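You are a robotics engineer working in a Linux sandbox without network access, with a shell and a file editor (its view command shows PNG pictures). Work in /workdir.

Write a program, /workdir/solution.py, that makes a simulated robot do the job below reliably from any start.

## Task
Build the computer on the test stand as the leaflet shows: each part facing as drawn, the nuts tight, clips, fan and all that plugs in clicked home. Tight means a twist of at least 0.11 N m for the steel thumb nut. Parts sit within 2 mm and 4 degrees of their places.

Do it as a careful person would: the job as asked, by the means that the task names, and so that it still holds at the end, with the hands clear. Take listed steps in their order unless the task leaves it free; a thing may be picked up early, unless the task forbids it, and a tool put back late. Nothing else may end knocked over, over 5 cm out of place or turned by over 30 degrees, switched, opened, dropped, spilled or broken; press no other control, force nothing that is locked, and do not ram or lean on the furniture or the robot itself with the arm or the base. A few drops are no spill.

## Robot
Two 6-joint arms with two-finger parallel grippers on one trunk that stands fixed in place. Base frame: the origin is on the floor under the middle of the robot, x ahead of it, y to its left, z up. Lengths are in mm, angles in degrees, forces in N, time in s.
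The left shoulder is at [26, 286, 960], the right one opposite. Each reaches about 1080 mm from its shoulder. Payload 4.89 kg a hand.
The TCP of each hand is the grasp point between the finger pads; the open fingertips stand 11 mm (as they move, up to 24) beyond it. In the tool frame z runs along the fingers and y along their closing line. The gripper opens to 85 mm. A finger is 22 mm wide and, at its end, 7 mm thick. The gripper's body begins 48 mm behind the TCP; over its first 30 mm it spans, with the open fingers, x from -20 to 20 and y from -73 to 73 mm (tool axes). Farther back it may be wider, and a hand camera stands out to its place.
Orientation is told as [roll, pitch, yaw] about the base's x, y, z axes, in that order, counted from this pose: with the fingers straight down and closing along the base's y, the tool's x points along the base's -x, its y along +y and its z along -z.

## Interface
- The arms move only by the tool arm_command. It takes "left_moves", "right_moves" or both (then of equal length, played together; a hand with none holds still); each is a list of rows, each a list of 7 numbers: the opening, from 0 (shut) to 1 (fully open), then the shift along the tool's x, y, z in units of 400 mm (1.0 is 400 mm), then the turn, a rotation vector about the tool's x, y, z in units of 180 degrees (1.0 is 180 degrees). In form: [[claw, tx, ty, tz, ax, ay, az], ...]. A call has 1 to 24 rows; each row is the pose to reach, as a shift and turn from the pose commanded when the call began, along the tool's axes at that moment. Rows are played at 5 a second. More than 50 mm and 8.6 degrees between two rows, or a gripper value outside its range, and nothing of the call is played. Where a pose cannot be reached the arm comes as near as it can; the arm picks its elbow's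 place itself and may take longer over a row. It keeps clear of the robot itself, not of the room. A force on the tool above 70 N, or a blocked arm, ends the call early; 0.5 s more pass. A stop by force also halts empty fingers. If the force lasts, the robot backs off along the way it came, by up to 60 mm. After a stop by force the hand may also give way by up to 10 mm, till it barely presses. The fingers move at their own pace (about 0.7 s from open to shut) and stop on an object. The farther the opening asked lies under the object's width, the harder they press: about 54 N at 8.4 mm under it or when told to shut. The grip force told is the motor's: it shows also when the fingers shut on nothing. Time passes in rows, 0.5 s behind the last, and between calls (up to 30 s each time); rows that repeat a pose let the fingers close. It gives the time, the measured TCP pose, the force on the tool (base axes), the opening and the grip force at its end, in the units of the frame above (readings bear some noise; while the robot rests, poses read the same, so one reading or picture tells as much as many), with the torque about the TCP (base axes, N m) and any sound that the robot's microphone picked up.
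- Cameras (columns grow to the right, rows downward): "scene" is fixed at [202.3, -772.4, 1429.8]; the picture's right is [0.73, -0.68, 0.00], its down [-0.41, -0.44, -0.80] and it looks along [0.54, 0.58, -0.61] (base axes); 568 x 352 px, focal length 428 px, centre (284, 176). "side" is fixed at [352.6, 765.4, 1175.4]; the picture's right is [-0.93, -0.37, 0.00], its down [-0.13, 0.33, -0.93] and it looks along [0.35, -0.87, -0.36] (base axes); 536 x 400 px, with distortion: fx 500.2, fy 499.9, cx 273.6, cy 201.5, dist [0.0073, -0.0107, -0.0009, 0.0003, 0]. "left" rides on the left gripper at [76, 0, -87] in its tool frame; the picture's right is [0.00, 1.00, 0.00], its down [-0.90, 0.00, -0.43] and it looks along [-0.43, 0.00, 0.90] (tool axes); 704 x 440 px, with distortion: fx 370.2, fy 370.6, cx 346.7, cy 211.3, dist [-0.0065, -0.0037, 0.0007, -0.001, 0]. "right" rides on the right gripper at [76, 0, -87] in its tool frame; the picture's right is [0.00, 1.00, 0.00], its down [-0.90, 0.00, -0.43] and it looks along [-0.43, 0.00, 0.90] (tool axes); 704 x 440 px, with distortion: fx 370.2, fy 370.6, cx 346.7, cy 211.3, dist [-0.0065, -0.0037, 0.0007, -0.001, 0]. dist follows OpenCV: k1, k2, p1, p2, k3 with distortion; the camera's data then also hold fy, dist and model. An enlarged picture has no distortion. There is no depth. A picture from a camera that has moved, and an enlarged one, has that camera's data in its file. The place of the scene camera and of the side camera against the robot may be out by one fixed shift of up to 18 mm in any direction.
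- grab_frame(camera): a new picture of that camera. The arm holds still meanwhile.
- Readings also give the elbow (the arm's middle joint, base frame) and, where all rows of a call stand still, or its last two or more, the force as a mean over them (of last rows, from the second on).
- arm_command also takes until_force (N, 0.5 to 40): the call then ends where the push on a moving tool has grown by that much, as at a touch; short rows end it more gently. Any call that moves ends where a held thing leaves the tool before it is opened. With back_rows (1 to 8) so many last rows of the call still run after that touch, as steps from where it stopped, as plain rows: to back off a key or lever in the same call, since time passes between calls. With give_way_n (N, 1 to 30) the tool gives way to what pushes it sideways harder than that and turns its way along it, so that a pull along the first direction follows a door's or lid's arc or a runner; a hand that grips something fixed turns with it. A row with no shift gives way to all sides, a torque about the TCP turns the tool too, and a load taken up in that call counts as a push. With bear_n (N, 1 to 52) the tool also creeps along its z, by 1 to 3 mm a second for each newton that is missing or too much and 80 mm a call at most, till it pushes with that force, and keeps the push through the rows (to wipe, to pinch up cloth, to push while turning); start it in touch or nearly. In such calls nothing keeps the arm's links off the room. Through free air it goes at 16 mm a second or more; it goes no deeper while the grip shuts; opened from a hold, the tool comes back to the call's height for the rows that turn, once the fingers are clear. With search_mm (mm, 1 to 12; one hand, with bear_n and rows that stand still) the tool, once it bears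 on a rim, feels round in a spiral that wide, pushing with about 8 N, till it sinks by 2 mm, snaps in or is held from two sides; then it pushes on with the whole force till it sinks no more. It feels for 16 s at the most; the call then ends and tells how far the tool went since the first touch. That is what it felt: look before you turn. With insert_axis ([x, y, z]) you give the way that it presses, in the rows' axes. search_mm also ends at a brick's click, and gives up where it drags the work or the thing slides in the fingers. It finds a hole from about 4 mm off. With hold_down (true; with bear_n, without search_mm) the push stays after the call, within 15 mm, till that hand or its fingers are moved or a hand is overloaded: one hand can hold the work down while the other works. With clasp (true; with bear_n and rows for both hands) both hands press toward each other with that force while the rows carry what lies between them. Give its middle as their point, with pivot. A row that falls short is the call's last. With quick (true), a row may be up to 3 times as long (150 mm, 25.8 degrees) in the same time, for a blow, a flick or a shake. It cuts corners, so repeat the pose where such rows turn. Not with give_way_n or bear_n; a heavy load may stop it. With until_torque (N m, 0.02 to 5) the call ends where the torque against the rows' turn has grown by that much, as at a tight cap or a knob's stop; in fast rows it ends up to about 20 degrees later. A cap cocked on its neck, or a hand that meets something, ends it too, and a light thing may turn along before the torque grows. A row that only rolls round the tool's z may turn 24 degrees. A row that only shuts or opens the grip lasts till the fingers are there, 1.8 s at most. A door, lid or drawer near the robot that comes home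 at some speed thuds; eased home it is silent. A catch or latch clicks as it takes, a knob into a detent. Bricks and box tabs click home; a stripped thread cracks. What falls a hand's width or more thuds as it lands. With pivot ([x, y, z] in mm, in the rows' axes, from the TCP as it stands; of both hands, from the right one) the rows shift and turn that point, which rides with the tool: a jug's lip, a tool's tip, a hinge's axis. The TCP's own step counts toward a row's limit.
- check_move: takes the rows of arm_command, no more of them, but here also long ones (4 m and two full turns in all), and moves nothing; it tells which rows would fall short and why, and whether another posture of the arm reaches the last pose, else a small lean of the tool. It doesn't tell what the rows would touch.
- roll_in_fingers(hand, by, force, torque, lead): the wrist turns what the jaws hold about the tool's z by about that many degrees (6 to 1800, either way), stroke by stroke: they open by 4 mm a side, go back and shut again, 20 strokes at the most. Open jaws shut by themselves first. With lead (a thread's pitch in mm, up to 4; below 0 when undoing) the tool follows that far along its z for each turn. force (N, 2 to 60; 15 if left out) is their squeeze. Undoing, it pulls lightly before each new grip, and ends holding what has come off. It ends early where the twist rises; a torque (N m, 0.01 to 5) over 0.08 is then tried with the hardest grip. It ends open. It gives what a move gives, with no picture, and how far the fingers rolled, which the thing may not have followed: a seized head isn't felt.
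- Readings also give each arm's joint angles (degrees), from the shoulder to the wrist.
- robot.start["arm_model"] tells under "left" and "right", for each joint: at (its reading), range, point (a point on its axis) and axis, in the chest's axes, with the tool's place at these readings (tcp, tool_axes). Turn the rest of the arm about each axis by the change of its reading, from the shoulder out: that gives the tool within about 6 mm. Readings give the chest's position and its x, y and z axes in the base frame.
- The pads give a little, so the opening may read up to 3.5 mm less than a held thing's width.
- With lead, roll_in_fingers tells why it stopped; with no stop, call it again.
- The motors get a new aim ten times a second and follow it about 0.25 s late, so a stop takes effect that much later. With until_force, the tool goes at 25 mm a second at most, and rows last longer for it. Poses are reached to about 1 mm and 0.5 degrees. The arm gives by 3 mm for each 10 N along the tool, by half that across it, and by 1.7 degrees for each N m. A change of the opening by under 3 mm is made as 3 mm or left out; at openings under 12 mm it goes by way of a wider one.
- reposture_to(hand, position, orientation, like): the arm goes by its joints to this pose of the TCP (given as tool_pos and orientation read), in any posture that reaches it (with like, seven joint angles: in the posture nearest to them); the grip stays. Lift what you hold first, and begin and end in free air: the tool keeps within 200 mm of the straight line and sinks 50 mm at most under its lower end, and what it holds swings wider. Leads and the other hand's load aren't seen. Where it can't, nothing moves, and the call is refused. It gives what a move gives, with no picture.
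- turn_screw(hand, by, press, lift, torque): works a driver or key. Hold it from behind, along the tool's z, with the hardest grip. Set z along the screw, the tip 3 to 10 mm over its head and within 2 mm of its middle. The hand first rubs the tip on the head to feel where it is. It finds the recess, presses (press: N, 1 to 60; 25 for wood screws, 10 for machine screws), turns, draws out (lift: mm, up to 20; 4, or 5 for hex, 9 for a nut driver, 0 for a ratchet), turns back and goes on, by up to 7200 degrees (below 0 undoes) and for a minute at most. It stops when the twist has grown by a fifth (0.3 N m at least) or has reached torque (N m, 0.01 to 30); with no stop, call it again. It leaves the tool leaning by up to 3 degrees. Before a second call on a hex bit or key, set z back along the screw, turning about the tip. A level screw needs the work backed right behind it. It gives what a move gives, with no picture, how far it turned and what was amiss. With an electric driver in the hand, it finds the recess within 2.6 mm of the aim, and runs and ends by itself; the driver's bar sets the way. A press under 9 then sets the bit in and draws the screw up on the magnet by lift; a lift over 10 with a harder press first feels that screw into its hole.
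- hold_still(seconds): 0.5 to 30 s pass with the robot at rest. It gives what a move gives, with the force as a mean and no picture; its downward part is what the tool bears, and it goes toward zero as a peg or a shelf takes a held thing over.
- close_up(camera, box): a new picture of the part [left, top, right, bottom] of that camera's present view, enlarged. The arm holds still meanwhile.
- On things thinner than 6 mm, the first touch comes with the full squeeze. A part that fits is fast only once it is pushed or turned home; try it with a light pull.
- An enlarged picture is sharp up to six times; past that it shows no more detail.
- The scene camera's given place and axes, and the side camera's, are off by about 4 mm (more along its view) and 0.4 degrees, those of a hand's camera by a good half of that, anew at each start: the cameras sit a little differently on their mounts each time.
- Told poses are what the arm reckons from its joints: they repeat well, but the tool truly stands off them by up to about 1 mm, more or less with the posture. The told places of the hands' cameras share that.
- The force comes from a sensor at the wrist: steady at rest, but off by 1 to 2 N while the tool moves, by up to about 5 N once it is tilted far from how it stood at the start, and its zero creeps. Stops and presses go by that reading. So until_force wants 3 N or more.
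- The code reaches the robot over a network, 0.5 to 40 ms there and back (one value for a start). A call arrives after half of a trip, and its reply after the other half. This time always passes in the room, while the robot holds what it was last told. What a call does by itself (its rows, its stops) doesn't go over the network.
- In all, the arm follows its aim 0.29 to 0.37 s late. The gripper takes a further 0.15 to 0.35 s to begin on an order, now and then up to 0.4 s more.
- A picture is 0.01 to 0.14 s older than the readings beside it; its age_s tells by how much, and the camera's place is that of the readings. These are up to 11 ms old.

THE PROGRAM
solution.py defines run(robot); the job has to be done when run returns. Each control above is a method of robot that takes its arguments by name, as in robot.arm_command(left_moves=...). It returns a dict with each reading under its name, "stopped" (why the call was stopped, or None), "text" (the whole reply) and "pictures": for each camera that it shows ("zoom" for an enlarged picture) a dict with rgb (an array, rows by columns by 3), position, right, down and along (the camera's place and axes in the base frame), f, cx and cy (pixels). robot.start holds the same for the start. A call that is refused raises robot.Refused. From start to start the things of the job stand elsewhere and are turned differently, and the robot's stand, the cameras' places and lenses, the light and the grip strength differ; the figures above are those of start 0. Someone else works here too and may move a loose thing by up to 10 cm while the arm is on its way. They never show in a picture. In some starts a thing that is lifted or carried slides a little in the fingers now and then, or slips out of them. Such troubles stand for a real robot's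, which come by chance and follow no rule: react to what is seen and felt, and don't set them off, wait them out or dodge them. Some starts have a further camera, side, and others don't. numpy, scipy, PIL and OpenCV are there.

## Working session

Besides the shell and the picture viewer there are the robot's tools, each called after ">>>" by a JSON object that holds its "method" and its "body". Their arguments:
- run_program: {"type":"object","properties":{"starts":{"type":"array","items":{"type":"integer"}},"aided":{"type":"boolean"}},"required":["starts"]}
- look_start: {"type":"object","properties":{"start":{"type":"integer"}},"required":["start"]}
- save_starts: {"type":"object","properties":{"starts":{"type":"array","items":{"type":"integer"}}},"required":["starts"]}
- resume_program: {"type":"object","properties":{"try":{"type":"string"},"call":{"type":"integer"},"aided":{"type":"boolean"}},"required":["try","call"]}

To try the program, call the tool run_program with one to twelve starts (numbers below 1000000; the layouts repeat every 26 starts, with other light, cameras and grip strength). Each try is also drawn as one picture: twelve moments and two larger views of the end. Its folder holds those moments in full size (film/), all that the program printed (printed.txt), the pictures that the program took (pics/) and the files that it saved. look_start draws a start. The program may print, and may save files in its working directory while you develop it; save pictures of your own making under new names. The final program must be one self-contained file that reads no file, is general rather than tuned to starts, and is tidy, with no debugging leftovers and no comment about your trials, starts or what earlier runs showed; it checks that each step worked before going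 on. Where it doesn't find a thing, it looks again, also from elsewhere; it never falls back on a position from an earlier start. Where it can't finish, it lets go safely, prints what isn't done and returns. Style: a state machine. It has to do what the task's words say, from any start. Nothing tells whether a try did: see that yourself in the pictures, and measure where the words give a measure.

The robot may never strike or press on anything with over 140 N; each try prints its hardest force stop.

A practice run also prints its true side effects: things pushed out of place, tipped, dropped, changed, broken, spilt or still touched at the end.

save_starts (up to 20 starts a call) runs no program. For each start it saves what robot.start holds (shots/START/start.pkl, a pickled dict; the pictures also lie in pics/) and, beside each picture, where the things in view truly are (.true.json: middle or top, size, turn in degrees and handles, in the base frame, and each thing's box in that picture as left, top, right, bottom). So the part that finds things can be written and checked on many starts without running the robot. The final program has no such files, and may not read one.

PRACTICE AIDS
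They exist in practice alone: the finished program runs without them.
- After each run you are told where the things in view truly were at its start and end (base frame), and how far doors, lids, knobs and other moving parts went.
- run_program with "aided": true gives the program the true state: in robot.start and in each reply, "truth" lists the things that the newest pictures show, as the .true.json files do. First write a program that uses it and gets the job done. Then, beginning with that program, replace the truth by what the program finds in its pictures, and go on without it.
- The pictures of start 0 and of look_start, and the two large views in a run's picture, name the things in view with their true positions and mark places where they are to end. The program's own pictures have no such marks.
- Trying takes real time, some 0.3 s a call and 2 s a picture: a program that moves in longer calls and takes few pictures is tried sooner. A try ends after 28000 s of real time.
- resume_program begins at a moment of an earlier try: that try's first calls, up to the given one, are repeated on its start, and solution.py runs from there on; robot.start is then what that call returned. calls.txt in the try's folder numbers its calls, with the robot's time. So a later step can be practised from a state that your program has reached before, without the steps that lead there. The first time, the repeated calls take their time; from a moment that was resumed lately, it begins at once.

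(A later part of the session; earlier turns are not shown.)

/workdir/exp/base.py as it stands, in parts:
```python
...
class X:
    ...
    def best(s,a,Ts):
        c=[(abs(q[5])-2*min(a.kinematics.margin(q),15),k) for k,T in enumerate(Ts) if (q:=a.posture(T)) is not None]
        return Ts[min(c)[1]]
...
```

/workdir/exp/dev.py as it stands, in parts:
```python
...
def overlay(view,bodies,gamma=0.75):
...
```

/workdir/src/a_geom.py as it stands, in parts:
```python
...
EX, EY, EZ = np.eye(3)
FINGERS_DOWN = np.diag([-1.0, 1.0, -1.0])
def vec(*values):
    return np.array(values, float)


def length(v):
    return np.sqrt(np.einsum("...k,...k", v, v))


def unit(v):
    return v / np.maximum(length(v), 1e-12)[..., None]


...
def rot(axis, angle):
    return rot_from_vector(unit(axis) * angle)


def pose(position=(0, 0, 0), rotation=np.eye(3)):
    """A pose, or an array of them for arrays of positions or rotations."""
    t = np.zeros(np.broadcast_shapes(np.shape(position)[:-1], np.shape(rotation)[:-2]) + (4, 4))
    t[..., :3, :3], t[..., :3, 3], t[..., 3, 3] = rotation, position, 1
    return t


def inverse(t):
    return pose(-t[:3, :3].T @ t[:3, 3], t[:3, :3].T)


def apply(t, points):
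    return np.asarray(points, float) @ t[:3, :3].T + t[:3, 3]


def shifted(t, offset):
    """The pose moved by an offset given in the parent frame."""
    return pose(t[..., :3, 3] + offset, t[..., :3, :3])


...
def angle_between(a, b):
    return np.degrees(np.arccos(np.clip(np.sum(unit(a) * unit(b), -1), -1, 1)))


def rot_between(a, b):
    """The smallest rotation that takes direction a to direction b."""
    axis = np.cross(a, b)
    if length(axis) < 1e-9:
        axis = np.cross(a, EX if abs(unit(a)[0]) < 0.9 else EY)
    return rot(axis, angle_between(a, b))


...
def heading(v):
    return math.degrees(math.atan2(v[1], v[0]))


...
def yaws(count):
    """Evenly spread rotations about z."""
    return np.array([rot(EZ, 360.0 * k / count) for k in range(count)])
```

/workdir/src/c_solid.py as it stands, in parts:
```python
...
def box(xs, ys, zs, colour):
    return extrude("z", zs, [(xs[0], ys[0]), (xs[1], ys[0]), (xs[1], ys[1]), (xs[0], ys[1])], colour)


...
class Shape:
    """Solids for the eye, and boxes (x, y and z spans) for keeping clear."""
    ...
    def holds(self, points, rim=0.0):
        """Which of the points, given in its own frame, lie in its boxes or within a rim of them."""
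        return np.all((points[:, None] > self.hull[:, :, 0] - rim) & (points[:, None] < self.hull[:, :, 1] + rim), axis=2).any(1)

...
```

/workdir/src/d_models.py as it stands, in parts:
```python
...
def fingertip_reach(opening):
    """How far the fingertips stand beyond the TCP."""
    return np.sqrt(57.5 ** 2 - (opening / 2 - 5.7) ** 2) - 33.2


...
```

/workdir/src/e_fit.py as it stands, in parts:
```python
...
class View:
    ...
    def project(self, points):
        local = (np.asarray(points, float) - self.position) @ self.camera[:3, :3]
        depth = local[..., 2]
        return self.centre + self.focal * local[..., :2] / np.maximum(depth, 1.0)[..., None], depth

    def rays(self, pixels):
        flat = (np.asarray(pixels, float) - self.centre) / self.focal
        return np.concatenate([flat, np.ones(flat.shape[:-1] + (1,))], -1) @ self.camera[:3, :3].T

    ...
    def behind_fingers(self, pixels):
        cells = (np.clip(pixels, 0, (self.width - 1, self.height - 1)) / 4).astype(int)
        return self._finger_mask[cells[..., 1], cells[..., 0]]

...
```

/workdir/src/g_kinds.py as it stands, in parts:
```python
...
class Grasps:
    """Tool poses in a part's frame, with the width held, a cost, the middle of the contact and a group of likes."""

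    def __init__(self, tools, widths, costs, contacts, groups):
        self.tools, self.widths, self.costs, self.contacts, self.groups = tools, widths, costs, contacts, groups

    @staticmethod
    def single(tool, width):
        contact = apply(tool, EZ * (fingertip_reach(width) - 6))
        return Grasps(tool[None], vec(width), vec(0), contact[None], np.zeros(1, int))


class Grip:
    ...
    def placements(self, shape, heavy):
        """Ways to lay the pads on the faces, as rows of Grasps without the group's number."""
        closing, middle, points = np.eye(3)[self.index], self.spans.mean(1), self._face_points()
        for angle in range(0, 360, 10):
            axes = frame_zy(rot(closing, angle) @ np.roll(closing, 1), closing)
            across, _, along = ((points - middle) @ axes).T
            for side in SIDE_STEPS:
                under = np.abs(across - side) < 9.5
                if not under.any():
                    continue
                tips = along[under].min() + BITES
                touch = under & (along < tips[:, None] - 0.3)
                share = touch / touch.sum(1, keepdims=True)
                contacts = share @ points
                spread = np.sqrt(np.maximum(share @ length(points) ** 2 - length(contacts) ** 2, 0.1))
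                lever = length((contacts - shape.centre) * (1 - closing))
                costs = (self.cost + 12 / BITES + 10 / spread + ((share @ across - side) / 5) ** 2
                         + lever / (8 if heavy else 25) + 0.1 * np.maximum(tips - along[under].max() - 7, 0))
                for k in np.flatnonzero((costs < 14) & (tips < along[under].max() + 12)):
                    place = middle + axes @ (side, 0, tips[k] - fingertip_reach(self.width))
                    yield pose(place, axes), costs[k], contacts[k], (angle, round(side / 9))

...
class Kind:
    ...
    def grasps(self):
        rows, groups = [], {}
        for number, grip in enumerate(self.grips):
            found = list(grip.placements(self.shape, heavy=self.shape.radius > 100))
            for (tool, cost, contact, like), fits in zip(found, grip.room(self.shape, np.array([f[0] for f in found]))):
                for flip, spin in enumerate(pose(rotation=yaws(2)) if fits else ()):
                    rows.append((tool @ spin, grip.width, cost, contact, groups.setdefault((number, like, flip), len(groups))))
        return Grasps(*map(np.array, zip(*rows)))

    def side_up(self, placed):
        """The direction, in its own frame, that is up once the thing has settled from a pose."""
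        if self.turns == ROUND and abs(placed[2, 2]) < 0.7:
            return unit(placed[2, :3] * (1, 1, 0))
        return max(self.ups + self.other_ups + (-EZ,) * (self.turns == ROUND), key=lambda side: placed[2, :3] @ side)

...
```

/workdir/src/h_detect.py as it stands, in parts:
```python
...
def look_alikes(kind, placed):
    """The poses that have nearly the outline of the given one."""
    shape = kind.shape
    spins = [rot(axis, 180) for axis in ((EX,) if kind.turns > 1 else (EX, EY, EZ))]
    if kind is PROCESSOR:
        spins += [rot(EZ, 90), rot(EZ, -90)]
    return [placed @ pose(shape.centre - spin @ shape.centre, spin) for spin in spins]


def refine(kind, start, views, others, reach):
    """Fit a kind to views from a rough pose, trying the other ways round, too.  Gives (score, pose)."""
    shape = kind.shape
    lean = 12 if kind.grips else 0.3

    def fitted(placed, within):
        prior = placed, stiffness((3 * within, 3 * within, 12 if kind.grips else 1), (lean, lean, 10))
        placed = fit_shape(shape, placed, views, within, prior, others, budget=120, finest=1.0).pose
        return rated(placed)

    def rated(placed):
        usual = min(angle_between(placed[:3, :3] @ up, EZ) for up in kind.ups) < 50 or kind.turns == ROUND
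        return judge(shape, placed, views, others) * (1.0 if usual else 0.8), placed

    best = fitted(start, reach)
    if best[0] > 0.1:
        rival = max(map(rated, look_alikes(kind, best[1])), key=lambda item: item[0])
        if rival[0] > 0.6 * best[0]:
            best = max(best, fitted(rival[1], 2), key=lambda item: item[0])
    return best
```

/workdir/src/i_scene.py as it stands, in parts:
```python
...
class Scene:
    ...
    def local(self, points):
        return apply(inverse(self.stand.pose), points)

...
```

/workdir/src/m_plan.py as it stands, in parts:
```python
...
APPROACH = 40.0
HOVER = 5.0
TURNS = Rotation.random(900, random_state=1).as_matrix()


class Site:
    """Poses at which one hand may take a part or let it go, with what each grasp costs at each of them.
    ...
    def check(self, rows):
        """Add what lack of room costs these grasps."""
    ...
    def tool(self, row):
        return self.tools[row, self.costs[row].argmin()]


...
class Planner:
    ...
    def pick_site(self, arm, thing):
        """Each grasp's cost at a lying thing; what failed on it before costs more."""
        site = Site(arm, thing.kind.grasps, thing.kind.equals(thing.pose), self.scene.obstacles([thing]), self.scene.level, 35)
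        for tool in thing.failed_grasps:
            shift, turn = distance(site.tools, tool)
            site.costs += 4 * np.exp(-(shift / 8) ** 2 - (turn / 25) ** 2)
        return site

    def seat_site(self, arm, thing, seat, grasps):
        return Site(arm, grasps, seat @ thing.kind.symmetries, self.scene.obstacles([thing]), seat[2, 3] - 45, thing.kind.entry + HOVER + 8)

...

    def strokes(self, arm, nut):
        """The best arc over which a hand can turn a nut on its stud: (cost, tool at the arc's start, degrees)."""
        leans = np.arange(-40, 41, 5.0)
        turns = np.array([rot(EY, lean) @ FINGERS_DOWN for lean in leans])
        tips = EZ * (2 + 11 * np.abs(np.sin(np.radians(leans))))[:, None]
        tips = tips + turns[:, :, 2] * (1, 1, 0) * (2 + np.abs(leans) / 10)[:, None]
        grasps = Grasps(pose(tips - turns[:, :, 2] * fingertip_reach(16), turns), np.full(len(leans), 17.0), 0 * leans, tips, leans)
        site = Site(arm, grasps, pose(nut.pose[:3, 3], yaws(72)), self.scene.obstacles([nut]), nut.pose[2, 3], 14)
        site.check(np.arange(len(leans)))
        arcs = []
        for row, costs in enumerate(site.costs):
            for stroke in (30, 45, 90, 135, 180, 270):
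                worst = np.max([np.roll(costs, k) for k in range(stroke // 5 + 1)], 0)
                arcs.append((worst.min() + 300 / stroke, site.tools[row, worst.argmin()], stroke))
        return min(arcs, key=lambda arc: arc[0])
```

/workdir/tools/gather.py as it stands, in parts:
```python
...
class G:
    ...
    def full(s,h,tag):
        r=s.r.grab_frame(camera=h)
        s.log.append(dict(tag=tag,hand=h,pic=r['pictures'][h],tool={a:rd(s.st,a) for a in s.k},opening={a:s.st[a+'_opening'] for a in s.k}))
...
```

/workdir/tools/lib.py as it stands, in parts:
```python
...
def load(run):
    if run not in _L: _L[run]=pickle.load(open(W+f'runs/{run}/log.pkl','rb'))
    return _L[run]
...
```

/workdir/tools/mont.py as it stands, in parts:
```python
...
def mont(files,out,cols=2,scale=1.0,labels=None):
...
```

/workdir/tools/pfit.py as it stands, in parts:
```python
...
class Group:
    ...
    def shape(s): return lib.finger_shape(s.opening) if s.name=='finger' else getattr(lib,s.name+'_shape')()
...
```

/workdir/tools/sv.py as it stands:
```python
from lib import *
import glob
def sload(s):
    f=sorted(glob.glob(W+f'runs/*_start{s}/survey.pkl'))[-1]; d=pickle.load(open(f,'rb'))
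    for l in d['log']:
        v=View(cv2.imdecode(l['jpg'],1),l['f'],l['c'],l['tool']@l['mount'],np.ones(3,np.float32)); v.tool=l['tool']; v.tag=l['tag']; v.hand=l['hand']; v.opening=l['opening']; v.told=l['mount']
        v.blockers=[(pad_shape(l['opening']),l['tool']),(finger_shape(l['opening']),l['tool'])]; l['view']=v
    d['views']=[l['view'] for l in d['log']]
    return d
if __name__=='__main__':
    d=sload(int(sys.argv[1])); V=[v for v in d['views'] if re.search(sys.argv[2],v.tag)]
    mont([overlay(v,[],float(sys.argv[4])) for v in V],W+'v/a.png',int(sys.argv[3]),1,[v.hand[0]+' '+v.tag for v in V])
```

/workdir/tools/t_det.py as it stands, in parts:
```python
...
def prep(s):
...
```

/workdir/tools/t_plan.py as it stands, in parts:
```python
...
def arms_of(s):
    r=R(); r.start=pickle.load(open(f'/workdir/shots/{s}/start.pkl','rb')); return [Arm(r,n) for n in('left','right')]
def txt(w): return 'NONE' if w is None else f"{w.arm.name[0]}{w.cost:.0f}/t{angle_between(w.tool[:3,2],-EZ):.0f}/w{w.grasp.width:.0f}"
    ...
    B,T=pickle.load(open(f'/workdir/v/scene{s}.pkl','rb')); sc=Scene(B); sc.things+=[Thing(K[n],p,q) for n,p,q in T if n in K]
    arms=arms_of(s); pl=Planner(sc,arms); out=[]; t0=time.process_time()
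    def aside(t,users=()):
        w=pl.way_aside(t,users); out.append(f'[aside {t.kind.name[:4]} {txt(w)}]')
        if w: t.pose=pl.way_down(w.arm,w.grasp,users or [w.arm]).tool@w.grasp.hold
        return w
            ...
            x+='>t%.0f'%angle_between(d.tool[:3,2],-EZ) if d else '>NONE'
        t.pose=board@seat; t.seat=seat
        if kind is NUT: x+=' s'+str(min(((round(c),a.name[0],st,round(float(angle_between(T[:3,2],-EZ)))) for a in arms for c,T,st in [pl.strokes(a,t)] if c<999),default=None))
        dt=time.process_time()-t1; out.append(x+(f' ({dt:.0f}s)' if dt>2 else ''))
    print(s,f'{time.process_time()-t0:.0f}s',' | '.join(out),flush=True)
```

```bash
cd /workdir; export OMP_NUM_THREADS=1; python - <<'E'
f='/workdir/src/m_plan.py'
s=open(f).read()
a=s.index('    def strokes')
s=s[:a]+'''    def strokes(self, arm, nut):
        """The best arc over which a hand can turn a nut on its stud: (cost, tool at the arc's start, degrees)."""
        centre, obstacles = nut.pose[:3, 3], self.scene.obstacles([nut])
        arcs = []
        for leans, sides, heights in (([0], [0], [2]), (range(-30, 31, 5), (-6, -3, 0, 3, 6), (2, 4.5))):
            tools, costs = [], []
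            for lean, side, height in itertools.product(leans, sides, heights):
                turn = rot(EY, lean) @ FINGERS_DOWN
                tips = vec(side + 5 * turn[0, 2], 0, height + 11 * abs(turn[2, 0]))
                tools.append(pose(tips - turn[:, 2] * fingertip_reach(NUT_WIDTH), turn))
                costs.append((side / 4) ** 2 + height / 2 + (lean / 20) ** 2)
            rows = np.arange(len(tools))
            site = Site(arm, Grasps(np.array(tools), np.full(len(rows), NUT_WIDTH), np.array(costs), rows), pose(centre, yaws(72)), obstacles, centre[2], 14)
            for chunk in np.array_split(rows, math.ceil(len(rows) / 5)):
                site.check(chunk)
            for stroke in (30, 45, 90, 135, 180, 270):
                worst = np.max([np.roll(site.costs, k, 1) for k in range(stroke // 5 + 1)], 0) + site.grasps.costs[:, None]
                arcs.append((worst.min() + 300 / stroke, site.tools.reshape(-1, 4, 4)[worst.argmin()], stroke))
            if min(arc[0] for arc in arcs) < 12:
                break
        return min(arcs, key=lambda arc: arc[0])
'''
s=s.replace("HOVER = 5.0\n","HOVER = 5.0\nNUT_WIDTH = 16.0\n")
open(f,'w').write(s)
f='/workdir/src/g_kinds.py'
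s=open(f).read()
s=s.replace('''with the width held, a cost, the middle of the contact and a group of likes."""

    def __init__(self, tools, widths, costs, contacts, groups):
        self.tools, self.widths, self.costs, self.contacts, self.groups = tools, widths, costs, contacts, groups''','''each with the width held, a cost and the number of its group of likes."""

    def __init__(self, tools, widths, costs, groups):
        self.tools, self.widths, self.costs, self.groups = tools, widths, costs, groups''')
s=s.replace('''        contact = apply(tool, EZ * (fingertip_reach(width) - 6))
        return Grasps(tool[None], vec(width), vec(0), contact[None], np.zeros(1, int))''','''        return Grasps(tool[None], vec(width), vec(0), np.zeros(1, int))''')
s=s.replace("costs[k], contacts[k], (angle","costs[k], (angle").replace("(tool, cost, contact, like)","(tool, cost, like)").replace("grip.width, cost, contact, groups","grip.width, cost, groups")
open(f,'w').write(s)
E
cd tools; python - <<'E'
s=open('t_plan.py').read()
s=s.replace("        t.pose=board@seat; t.seat=seat","""        else:
            for a in arms:
                r=[]
                for site in (pl.pick_site(a,t),pl.seat_site(a,t,board@seat,kind.grasps)):
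                    n=np.isfinite(site.costs.min(1)).sum()
                    for c in np.array_split(np.arange(len(site.checked)),200): site.check(c)
                    r.append(f'{n}>{np.isfinite(site.costs.min(1)).sum()}')
                x+=f' {a.name[0]}'+','.join(r)
            x+=f' at{np.round(sc.local(t.centre))}up{np.round(t.pose[2,:3],1)}'
        t.pose=board@seat; t.seat=seat""").replace("{txt(w)}]')","{txt(w)}'+('' if w else f' {np.round(sc.local(t.centre))}')+']')")
open('t_plan.py','w').write(s)
E
python t_det.py n 0 | cut -c1-300; python t_plan.py 0 4
```

```text
0 5.4 5.4 miss1 [] miss [] low [('memory module', 0.28), ('memory module', 0.24), ('processor', 0.27), ('coin cell', 0.32)] err [('cooler', 4, [685.0, -168.0, 758.0]), ('storage stick', 4, [693.0, -298.0, 745.0])]
0 12s [aside cool NONE [ 23. -57.  14.]] | main:l11/t21/w22>t21 | thum:NONE l396>396,1634>408 r396>396,1634>408 at[-234. -227.    6.]up[-0.1  0.  -1. ] s(6, 'l', 270, 0) | thum:NONE l438>438,1264>32 r438>438,1264>16 at[ -15. -237.    8.]up[-0.1 -0.  -1. ] s(20, 'l', 45, 20) | thum:NONE l434>434,1326>192 r438>436,1634>408 at[ -58. -232.    8.]up[-0.  0. -1.] s(6, 'r', 270, 0) | thum:NONE l448>448,0>0 r384>384,1634>312 at[-418. -214.    7.]up[-0.  0. -1.] s(11, 'r', 90, 5) | proc:r12/t10/w38>t11 | stor:r9/t1/w22>t1 | cool:r7/t8/w58>t10 | cool:l24/t40/w13>t50 | cool:NONE l5640>0,1416>194 r5630>0,2122>1562 at[ 23. -57.  14.]up[ 1.   0.3 -0. ] | fan:r9/t10/w50>t11 | memo:r8/t1/w6>t1 | memo:r11/t1/w6>t1 | powe:r21/t56/w52>t40 | netw:r20/t16/w44>l10/t54/w72>t11 | grap:r17/t10/w57>l10/t42/w6>t10 | diag:l17/t7/w40>r10/t51/w72>t11 | beep:NONE l208>0,1388>354 r160>0,1500>484 at[-143.  105.    4.]up[ 1.  0. -0.] | coin:r12/t3/w4>t1
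4 5s [aside beep r14/t10/w12] | [aside thum r10/t5/w16] | [aside diag r8/t6/w40] | [aside thum r10/t4/w16] | [aside powe NONE [140.  85.   9.]] | main:l11/t20/w22>t21 | thum:l11/t4/w16>t1 s(6, 'l', 270, 0) | thum:r35/t30/w16>l22/t70/w16>t20 s(20, 'l', 30, 20) | thum:r32/t37/w16>l20/t62/w16>t30 s(6, 'r', 270, 0) | thum:r12/t0/w16>t1 s(11, 'r', 90, 5) | proc:r12/t10/w38>t11 | stor:NONE l0>0,1492>468 r0>0,2452>1054 at[ 217. -162.    8.]up[0.  0.4 0.9] | cool:r7/t9/w58>t10 | cool:l19/t29/w13>t60 | cool:r20/t30/w13>t60 | fan:r8/t10/w50>t11 | memo:r8/t1/w6>t1 | memo:r11/t1/w6>t1 | powe:NONE l0>0,446>404 r478>0,3046>2240 at[140.  85.   9.]up[ 1.   0.  -0.2] | netw:r17/t3/w44>l10/t52/w72>t11 | grap:NONE l0>0,1966>1960 r0>0,3620>3543 at[301. 174.   7.]up[-0.  1. -0.] | diag:r17/t0/w72>l10/t43/w2>t1 | beep:r28/t40/w12>t50 | coin:r12/t2/w4>t1
```

```bash
cd /workdir; export OMP_NUM_THREADS=1; python - <<'E'
def sub(f,a,b):
    s=open(f).read(); assert a in s,(f,a); open(f,'w').write(s.replace(a,b))
sub('src/h_detect.py','''    spins = [rot(axis, 180) for axis in ((EX,) if kind.turns > 1 else (EX, EY, EZ))]
''','''    spins = [rot(axis, 180) for axis in ((EX,) if kind.turns > 1 else (EX, EY, EZ))]
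''')
sub('src/h_detect.py',"    if best[0] > 0.1:\n","    if best[0] > 0.1 and kind is not NUT:\n")
sub('tools/t_plan.py',"    arms=arms_of(s);","""    for t in sc.things:
        if t.loose and t.kind is not BOARD:
            up=t.kind.side_up(t.pose); R_=rot_between(t.pose[:3,:3]@up,EZ); c=t.centre
            if angle_between(t.pose[:3,:3]@up,EZ)<(28 if t.kind in(STICK,NUT,COOLER) else 8) and (up[2]<.9 or t.kind not in(MEMORY,CELL,GRAPHICS,NETWORK,DIAGNOSTIC,PROCESSOR)):
                p=pose(c-R_@t.pose[:3,:3]@t.kind.shape.centre,R_@t.pose[:3,:3]); low=apply(p,t.kind.shape.vertices)[:,2].min()-sc.level
                g=min((0,6,12,13.5),key=lambda g:abs(g-low)); t.pose=shifted(p,EZ*(g-low))
    arms=arms_of(s);""")
sub('tools/t_plan.py',"' | '.join(out)","' | '.join(o for o in out if 'NONE' in o or 'None' in o or 'miss' in o or 's)' in o or re.search('t6[3-9]',o))")
E
cd tools; (python t_det.py n 0 1 2 3 4 5 6 7 8 9 10 11 12 > /tmp/a1.txt 2>&1 && python t_plan.py 0 1 2 3 4 5 6 7 8 9 10 11 12 > /tmp/b1.txt 2>&1 &  python t_det.py n 13 14 15 16 17 18 19 20 21 22 23 24 25 > /tmp/a2.txt 2>&1 && python t_plan.py 13 14 15 16 17 18 19 20 21 22 23 24 25 > /tmp/b2.txt 2>&1; wait); cat /tmp/a1.txt /tmp/a2.txt | sed 's/low.*err/err/' | cut -c1-250;  cat /tmp/b1.txt /tmp/b2.txt | sed 's/  */ /g; s/\[ /[/g; s/\. / /g' | cut -c1-520
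```

```text
0 5.5 5.5 miss1 [] miss [] err [('cooler', 4, [685.0, -168.0, 758.0]), ('storage stick', 4, [693.0, -298.0, 745.0])]
1 5.6 5.6 miss1 [] miss [] err [('graphics card', 6, [725.0, -271.0, 757.0])]
2 5.5 7.3 miss1 ['diagnostic card', 'thumb nut'] miss [] err [('thumb nut', 192, [887.0, -117.0, 751.0]), ('storage stick', 4, [701.0, -306.0, 745.0])]
3 5.4 5.4 miss1 [] miss [] err [('thumb nut', 7, [767.0, 75.0, 747.0]), ('thumb nut', 87, [909.0, -99.0, 751.0])]
4 5.4 5.4 miss1 [] miss [] err [('thumb nut', 48, [833.0, -88.0, 751.0])]
5 5.5 5.5 miss1 [] miss [] err [('storage stick', 27, [663.0, -348.0, 745.0])]
6 4.9 4.9 miss1 [] miss [] err [('thumb nut', 3, [815.0, -174.0, 751.0])]
7 5.5 5.5 miss1 [] miss [] err [('processor', 4, [762.0, -52.0, 756.0]), ('thumb nut', 13, [674.0, 276.0, 745.0]), ('storage stick', 7, [709.0, -437.0, 745.0]), ('power module', 3, [833.0, -603.0, 745.0])]
8 5.3 5.3 miss1 [] miss [] err []
9 5.1 5.1 miss1 [] miss [] err [('thumb nut', 6, [276.0, 696.0, 745.0])]
10 5.0 5.0 miss1 [] miss [] err []
11 5.0 5.0 miss1 [] miss [] err []
12 5.0 5.0 miss1 [] miss [] err [('thumb nut', 6, [898.0, -21.0, 751.0]), ('storage stick', 3, [661.0, -357.0, 745.0]), ('cooler clip', 9, [952.0, -52.0, 752.0]), ('memory module', 5, [890.0, -453.0, 764.0])]
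13 5.3 5.3 miss1 [] miss [] err []
14 5.0 5.0 miss1 [] miss [] err [('cooler', 5, [694.0, -106.0, 758.0]), ('storage stick', 4, [685.0, -226.0, 745.0])]
15 5.3 5.3 miss1 [] miss [] err [('thumb nut', 4, [918.0, -39.0, 751.0])]
16 5.8 6.8 miss1 ['thumb nut'] miss [] err [('thumb nut', 239, [699.0, -206.0, 755.0])]
17 5.5 5.5 miss1 [] miss [] err [('thumb nut', 5, [839.0, -59.0, 751.0]), ('storage stick', 3, [675.0, -411.0, 745.0]), ('network card', 4, [894.0, -85.0, 750.0])]
18 5.1 5.1 miss1 [] miss [] err [('cooler', 4, [690.0, -100.0, 758.0]), ('storage stick', 5, [677.0, -479.0, 745.0])]
19 5.6 5.6 miss1 [] miss [] err [('cooler', 3, [653.0, -111.0, 758.0]), ('thumb nut', 86, [862.0, -57.0, 751.0])]
20 5.2 5.2 miss1 [] miss [] err [('thumb nut', 35, [750.0, 116.0, 757.0]), ('storage stick', 4, [674.0, -409.0, 745.0])]
21 5.0 5.0 miss1 [] miss [] err [('thumb nut', 3, [781.0, -97.0, 751.0]), ('storage stick', 4, [697.0, -431.0, 745.0])]
22 5.3 5.9 miss1 ['diagnostic card'] miss ['diagnostic card'] err [('thumb nut', 8, [766.0, 290.0, 745.0]), ('thumb nut', 3, [880.0, -77.0, 751.0])]
23 5.1 5.9 miss1 ['thumb nut'] miss [] err [('cooler', 5, [695.0, -106.0, 758.0]), ('thumb nut', 5, [872.0, -43.0, 751.0]), ('thumb nut', 49, [826.0, -59.0, 751.0])]
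24 5.1 5.1 miss1 [] miss [] err []
25 6.0 6.7 miss1 ['beeper'] miss [] err [('thumb nut', 122, [638.0, 242.0, 747.0]), ('storage stick', 482, [699.0, -422.0, 745.0])]
0 9s [aside cool NONE [23 -57 13.]] | cool:NONE l5136>0,1416>194 r5136>0,2122>1562 at[23 -57 13.]up[1 0.3 -0 ] | beep:NONE l472>0,1388>354 r328>0,1500>484 at[-143 105 5.]up[1 0 0.]
1 3s [aside grap NONE [152 -139 14.]] | grap:NONE l0>0,1964>1958 r0>0,3612>3543 at[152 -139 14.]up[0 0.9 0.4]
2 5s thum:NONE l0>0,0>0 r238>0,1634>308 at[165 116 7.]up[1 0 -0.] s(11, 'r', 90, 5) | cool:NONE l3844>232,1418>198 r364>44,2122>1554 at[-353 -96 6.]up[1 -0.1 -0 ] | beep:NONE l1964>856,1388>354 r1820>840,1500>484 at[-206 -98 7.]up[1 -0.1 0 ]
3 5s cool:NONE l3988>3584,1748>1012 r508>414,1996>886 at[-414 -181 8.]up[1 0.2 0 ] | beep:NONE l1952>1280,1388>354 r1750>1218,1500>488 at[-170 -122 8.]up[1 -0.1 0 ]
4 5s [aside powe NONE [140 85 9.]] | thum:NONE l922>0,0>0 r922>0,1634>314 at[-43 -174 13.]up[0 -0 1.] s(11, 'r', 90, 5) | powe:NONE l0>0,446>404 r478>0,3046>2240 at[140 85 9.]up[1 0 -0.2] | grap:NONE l0>0,1966>1960 r0>0,3620>3527 at[301 174 7.]up[-0 1 -0.]
5 5s main:NONE l1907>1314,1104>747 r0>0,2434>2203 at[-366 68 29.]up[-0 0 1.] | cool:NONE l2536>664,1748>1008 r1704>540,1996>886 at[-365 -102 7.]up[1 0.2 0 ]
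6 3s powe:NONE l0>0,444>402 r120>0,3047>2271 at[278 208 5.]up[1 -0 -0.]
7 6s [aside beep NONE [-11 88 5.]] | main:NONE l1494>985,142>45 r0>0,1734>1569 at[-372 59 24.]up[-0 -0 1.] | thum:NONE l1386>1248,714>0 r1264>1140,1180>0 at[-444 -237 15.]up[0 0 1.] sNone | cool:NONE l3820>1480,1146>424 r808>212,1924>650 at[-445 -144 3.]up[1 0 -0.] | cool:NONE l3924>2144,46>0 r3592>2128,1996>1358 at[-267 -221 6.]up[1 -0.1 0 ] | beep:NONE l0>0,940>74 r536>0,1500>484 at[-11 88 5.]up[1 0 0.]
8 4s [aside beep NONE [-83 16 6.]] | [aside netw NONE [22 40 6.]] | [aside thum NONE [-69 70 4.]] | thum:NONE l170>0,0>0 r288>0,1634>292 at[-69 70 4.]up[-0 0 1.] s(11, 'r', 90, 5) | netw:NONE l131>0,3198>2850 r1250>0,5314>4164 at[22 40 6.]up[-0 1 -0.] | beep:NONE l636>0,1388>354 r1524>0,1500>484 at[-83 16 6.]up[1 -0.1 -0 ]
9 8s [aside cool NONE [-129 -29 12.]] | stor:NONE l0>0,3582>1344 r0>0,0>0 at[463 93 3.]up[-0 -0 1.] | cool:NONE l3396>1048,2122>1562 r0>0,0>0 at[-142 43 6.]up[1 0 -0.] | powe:NONE l0>0,4670>3204 r0>0,0>0 at[410 172 3.]up[1 -0 -0.] | netw:NONE l1951>1350,7061>5347 r0>0,0>0 at[-214 -13 6.]up[0 1 0.] | grap:NONE l2526>1363,4078>4010 r0>0,0>0 at[223 12 22.]up[-0 1 0.] | beep:NONE l1248>1230,1500>488 r224>220,688>94 at[73 -151 6.]up[1 0 -0.]
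10 5s main:NONE l1893>1191,1108>785 r0>0,2444>2262 at[-364 67 25.]up[-0.1 0 1 ] | beep:NONE l1532>1404,1388>354 r1778>1740,1500>484 at[60 -135 8.]up[1 -0.1 -0 ]
11 4s beep:NONE l1892>1104,1388>354 r0>0,1500>484 at[-424 36 5.]up[1 -0.2 0 ]
12 4s [aside thum NONE [-100 34 5.]] | [aside cool NONE [-70 91 3.]] | thum:NONE l288>0,0>0 r288>0,1634>318 at[-100 34 5.]up[0 -0 1.] s(11, 'r', 90, 5) | cool:NONE l0>0,1412>188 r108>0,2122>1562 at[-70 91 3.]up[1 -0.1 -0.2] | powe:NONE l0>0,430>388 r0>0,3046>2247 at[293 175 4.]up[1 -0 0.]
13 9s [aside cool NONE [-104 -111 12.]] | [aside cool NONE [-138 -84 11.]] | beep:NONE l1212>1126,1388>354 r960>932,1500>484 at[-410 -193 7.]up[1 0.1 0 ]
14 5s cool:NONE l3880>344,1412>192 r1772>80,2122>1562 at[-344 -100 6.]up[1 -0.2 0 ]
15 5s [aside beep NONE [-24 27 12.]] | [aside thum NONE [-82 55 4.]] | thum:NONE l188>0,1330>204 r288>0,1634>408 at[-82 55 4.]up[0 0 1.] s(6, 'r', 270, 0) | powe:NONE l0>0,452>406 r2>0,3046>2235 at[350 203 4.]up[1 0 -0.] | beep:NONE l672>0,1388>354 r4232>0,1500>484 at[-24 27 12.]up[1 -0.2 -0 ]
16 5s thum:NONE l6966>2546,0>0 r6384>1902,1634>310 at[-230 -77 15.]up[1 0 0.] s(11, 'r', 90, 5) | cool:NONE l2988>2056,1748>1020 r420>0,1996>886 at[-179 27 6.]up[1 -0 0.]
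17 5s [aside beep NONE [76 4 12.]] | [aside netw NONE [-35 30 6.]] | main:NONE l2805>2063,1108>796 r0>0,2448>2264 at[-404 20 26.]up[-0 0.1 1 ] | powe:NONE l0>0,450>408 r526>0,3046>2209 at[422 31 6.]up[1 -0 -0.1] | netw:NONE l112>0,3190>2836 r182>0,5296>4148 at[-35 30 6.]up[-0.1 1 -0.2] | beep:NONE l504>0,1388>354 r4764>0,1500>488 at[76 4 12.]up[1 0.2 0 ]
18 3s [aside netw NONE [134 28 6.]] | netw:NONE l0>0,3200>2846 r450>0,5282>4137 at[134 28 6.]up[-0.1 1 0.1]
19 4s [aside diag NONE [-10 14 6.]] | diag:NONE l520>0,3162>1153 r1456>0,4592>1294 at[-10 14 6.]up[-0 1 -0.]
20 6s [aside powe NONE [-44 71 11.]] | [aside cool NONE [-134 -27 11.]] | [aside netw NONE [48 29 6.]] | thum:NONE l0>0,0>0 r828>0,1634>312 at[180 136 10.]up[-0 0 1.] s(11, 'r', 90, 5) | powe:NONE l568>0,446>404 r314>0,3046>2276 at[-44 71 11.]up[1 -0 -0.] | netw:NONE l326>0,3188>2834 r1396>0,5288>4142 at[48 29 6.]up[-0 1 0.] | beep:NONE l2004>1708,1388>354 r1932>1700,1500>484 at[-121 -148 7.]up[1 -0.1 -0 ]
21 3s [aside netw NONE [93 29 6.]] | netw:NONE l158>0,3204>2846 r1506>0,5302>4154 at[93 29 6.]up[0 1 0.]
22 4s [aside thum NONE [-43 15 5.]] | thum:NONE l236>0,1264>32 r354>0,1264>16 at[-43 15 5.]up[0 0 1.] s(20, 'l', 30, 20) | cool:NONE l3632>2038,1410>186 r3528>1986,2122>1588 at[-166 -90 7.]up[1 -0.1 0 ] | powe:NONE l0>0,434>392 r149>0,3045>2273 at[259 124 5.]up[1 -0 -0.] | diagnostic card missing
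23 9s [aside cool NONE [-7 -0 12.]] | [aside netw NONE [-39 65 8.]] | [aside thum NONE [-77 7 5.]] | thum:NONE l288>0,1264>32 r354>0,1264>16 at[-77 7 5.]up[-0 -0 1.] s(20, 'l', 30, 20) | thum:NONE l4356>856,0>0 r8820>4816,1634>312 at[175 -73 23.]up[1 -0.1 0 ] s(11, 'r', 90, 5) | cool:NONE l3948>3540,1748>1012 r792>702,1996>886 at[-416 -201 8.]up[1 0 -0.] | cool:NONE l4548>0,1412>192 r4984>0,2122>1574 at[-7 -0 12.]up[0.9 0.4 -0 ] | netw:NONE l284>0,3188>2852 r398>0,5296>4148 at[-39 65 8.]up[-0.2 1 -0 ] | beep:NONE l
24 4s [aside cool NONE [-60 -54 13.]] | cool:NONE l5984>0,1412>188 r6368>0,2122>1554 at[-60 -54 13.]up[0.9 -0.5 0 ]
25 3s [aside stor NONE [-90 114 4.]] | thum:NONE l404>0,0>0 r4>0,1634>292 at[-185 168 10.]up[-0 0 1.] s(11, 'r', 90, 5) | stor:NONE l0>0,1454>448 r0>0,2426>1038 at[-90 114 4.]up[-0 0 -1.]
```

```bash
cd /workdir/tools; export OMP_NUM_THREADS=1; cat > t_leaf.py <<'E'
from t_det import *
d=prep(0); S=d['stand']
print([ (t['name'],t['centre'],t.get('size')) for t in d['truth']][:4])
import json,glob
V=[v for v in d['views'] if v.tag in('high-5','high30','s1030_180_30','s1030_-420_30','s1030_-420_15','s1030_180_15','cal70','cal-70')]
print([(v.tag,v.hand) for v in V])
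sh=Shape([box(*k,(0,0,0)) for k in KEEP_OUT[2:5]])
ims=[]
for v in V:
    im=overlay(v,[],1,.8)
    for a,b in sh.edge_ends:
        p,dep=v.project(apply(S,np.linspace(a,b,120)))
        for x,y in p[v.holds(p)&(dep>0)].astype(int): im[y,x]=(0,255,255)
    ims.append(im)
mont(ims[:6],W+'v/a.png',3,.85,[v.hand[0]+v.tag for v in V])
for s in (5,7,10,17):
    B,T=pickle.load(open(f'/workdir/v/scene{s}.pkl','rb')); print(s,[(np.round((inverse(B)@p)[:3,3]),round(heading((inverse(B)@p)[:3,0]))) for n,p,q in T if n=='mainboard'])
E
python t_leaf.py
```

```text
[('mainboard', [836.0, 263.0, 766.0], [226.0, 186.0, 30.0]), ('processor', [699.0, 20.0, 756.0], [38.0, 38.0, 6.0]), ('finned cooler', [685.0, -168.0, 758.0], [108.0, 58.0, 36.0]), ('steel thumb nut', [649.0, 299.0, 745.0], [16.0, 16.0, 10.0])]
[('high-5', 'left'), ('high30', 'left'), ('high-5', 'right'), ('high30', 'right'), ('cal-70', 'left'), ('cal70', 'left'), ('cal-70', 'right'), ('cal70', 'right')]
5 [(array([-366.,   68.,   16.]), -171)]
7 [(array([-371.,   58.,   11.]), -153)]
10 [(array([-363.,   67.,   12.]), -171)]
17 [(array([-403.,   20.,   14.]), -102)]
```

View /workdir/v/a.png

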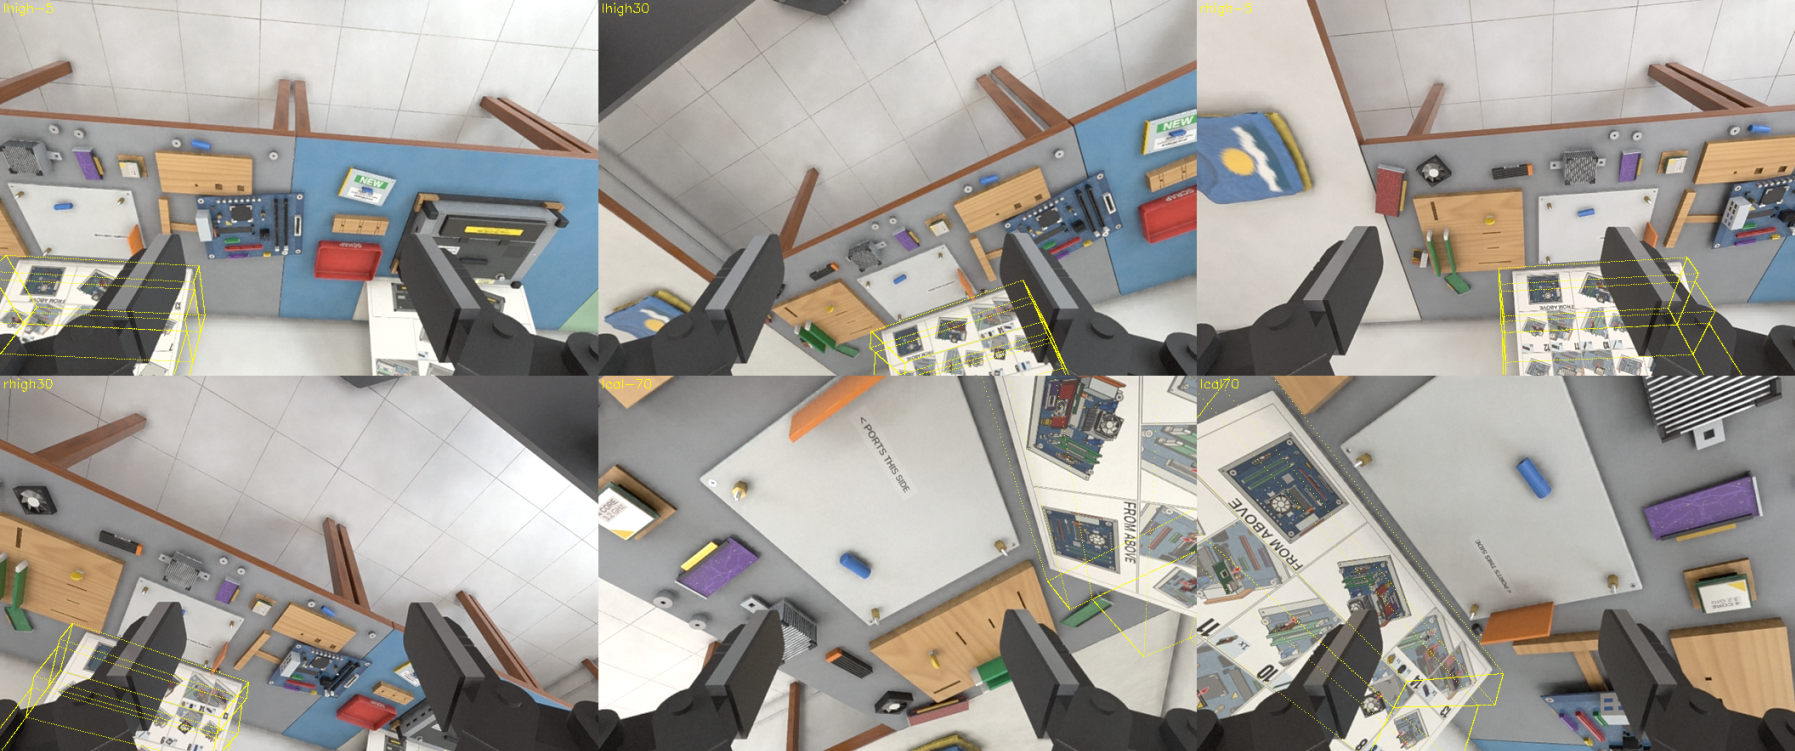

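```bash
cd /workdir/tools; export OMP_NUM_THREADS=1; cat > t_leaf2.py <<'E'
from t_det import *
for s in (0,4,7,9,13,22):
    d=prep(s); S=d['stand']; V=[v for v in d['views'] if v.tag[0] in 'sch']; sift=cv2.SIFT_create(1500); F=[sift.detectAndCompute(cv2.cvtColor(v.rgb,cv2.COLOR_RGB2GRAY),None) for v in V]; P=[]
    for i,j in itertools.combinations(range(len(V)),2):
        if length(V[i].position-V[j].position)<80: continue
        M=[m for m,n in cv2.BFMatcher().knnMatch(F[i][1],F[j][1],k=2) if m.distance<.7*n.distance]
        for m in M:
            a=unit(V[i].rays(vec(*F[i][0][m.queryIdx].pt))); b=unit(V[j].rays(vec(*F[j][0][m.trainIdx].pt)))
            t=np.linalg.lstsq(np.c_[a,-b],V[j].position-V[i].position,rcond=None)[0]; p,q=V[i].position+a*t[0],V[j].position+b*t[1]
            if length(p-q)<1.2 and angle_between(a,b)>15 and min(t)>50: P.append(apply(inverse(S),(p+q)/2))
    P=np.array(P); P=P[(abs(P[:,0])<260)&(P[:,1]>110)&(P[:,1]<330)&(P[:,2]>8)]; k=np.ones(len(P),bool)
    for tol in (40,20,8,4,3):
        c=np.linalg.lstsq(np.c_[np.ones(len(P)),P[:,0],P[:,2]][k],P[k,1],rcond=None)[0]; k=abs(np.c_[np.ones(len(P)),P[:,0],P[:,2]]@c-P[:,1])<tol
    print(s,len(P),k.sum(),np.round(c,3),np.round(P[k].min(0)),np.round(P[k].max(0)))
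    if s in (0,4):
        ims=[]
        n=unit(vec(0,c[2],1)); xs,hs=np.meshgrid(np.arange(-260,260.),np.arange(380,-20,-1.)); G=apply(S,np.stack([xs,c[0]+hs*n[1],hs*n[2]],-1))
        for v in V:
            px,dep=v.project(G); ok=v.holds(px)&(dep>0)&~v.behind_fingers(px)
            if ok.mean()>.3: ims.append((ok.mean(),cv2.remap(v.rgb[:,:,::-1].copy(),px.astype(np.float32),None,1)*ok[...,None].astype(np.uint8)))
        if s==0: mont([i for _,i in sorted(ims,key=lambda x:-x[0])[:3]],W+'v/a.png',3,1,list('abc'))
E
python t_leaf2.py
```

```text
0 1112 947 [ 1.26414e+02 -3.00000e-03  5.84000e-01] [-212.  132.    9.] [191. 220. 159.]
4 1122 944 [1.2007e+02 4.0000e-03 5.9400e-01] [-201.  126.   10.] [185. 220. 170.]
7 379 268 [ 1.24987e+02 -1.20000e-02  5.93000e-01] [-187.  131.    9.] [208. 203. 130.]
9 716 555 [1.23862e+02 2.20000e-02 6.04000e-01] [-183.  127.   11.] [198. 221. 159.]
13 732 636 [1.19726e+02 3.00000e-03 5.81000e-01] [-194.  125.    9.] [183. 215. 164.]
22 965 801 [ 1.19401e+02 -2.40000e-02  5.88000e-01] [-208.  123.   11.] [172. 215. 165.]
```

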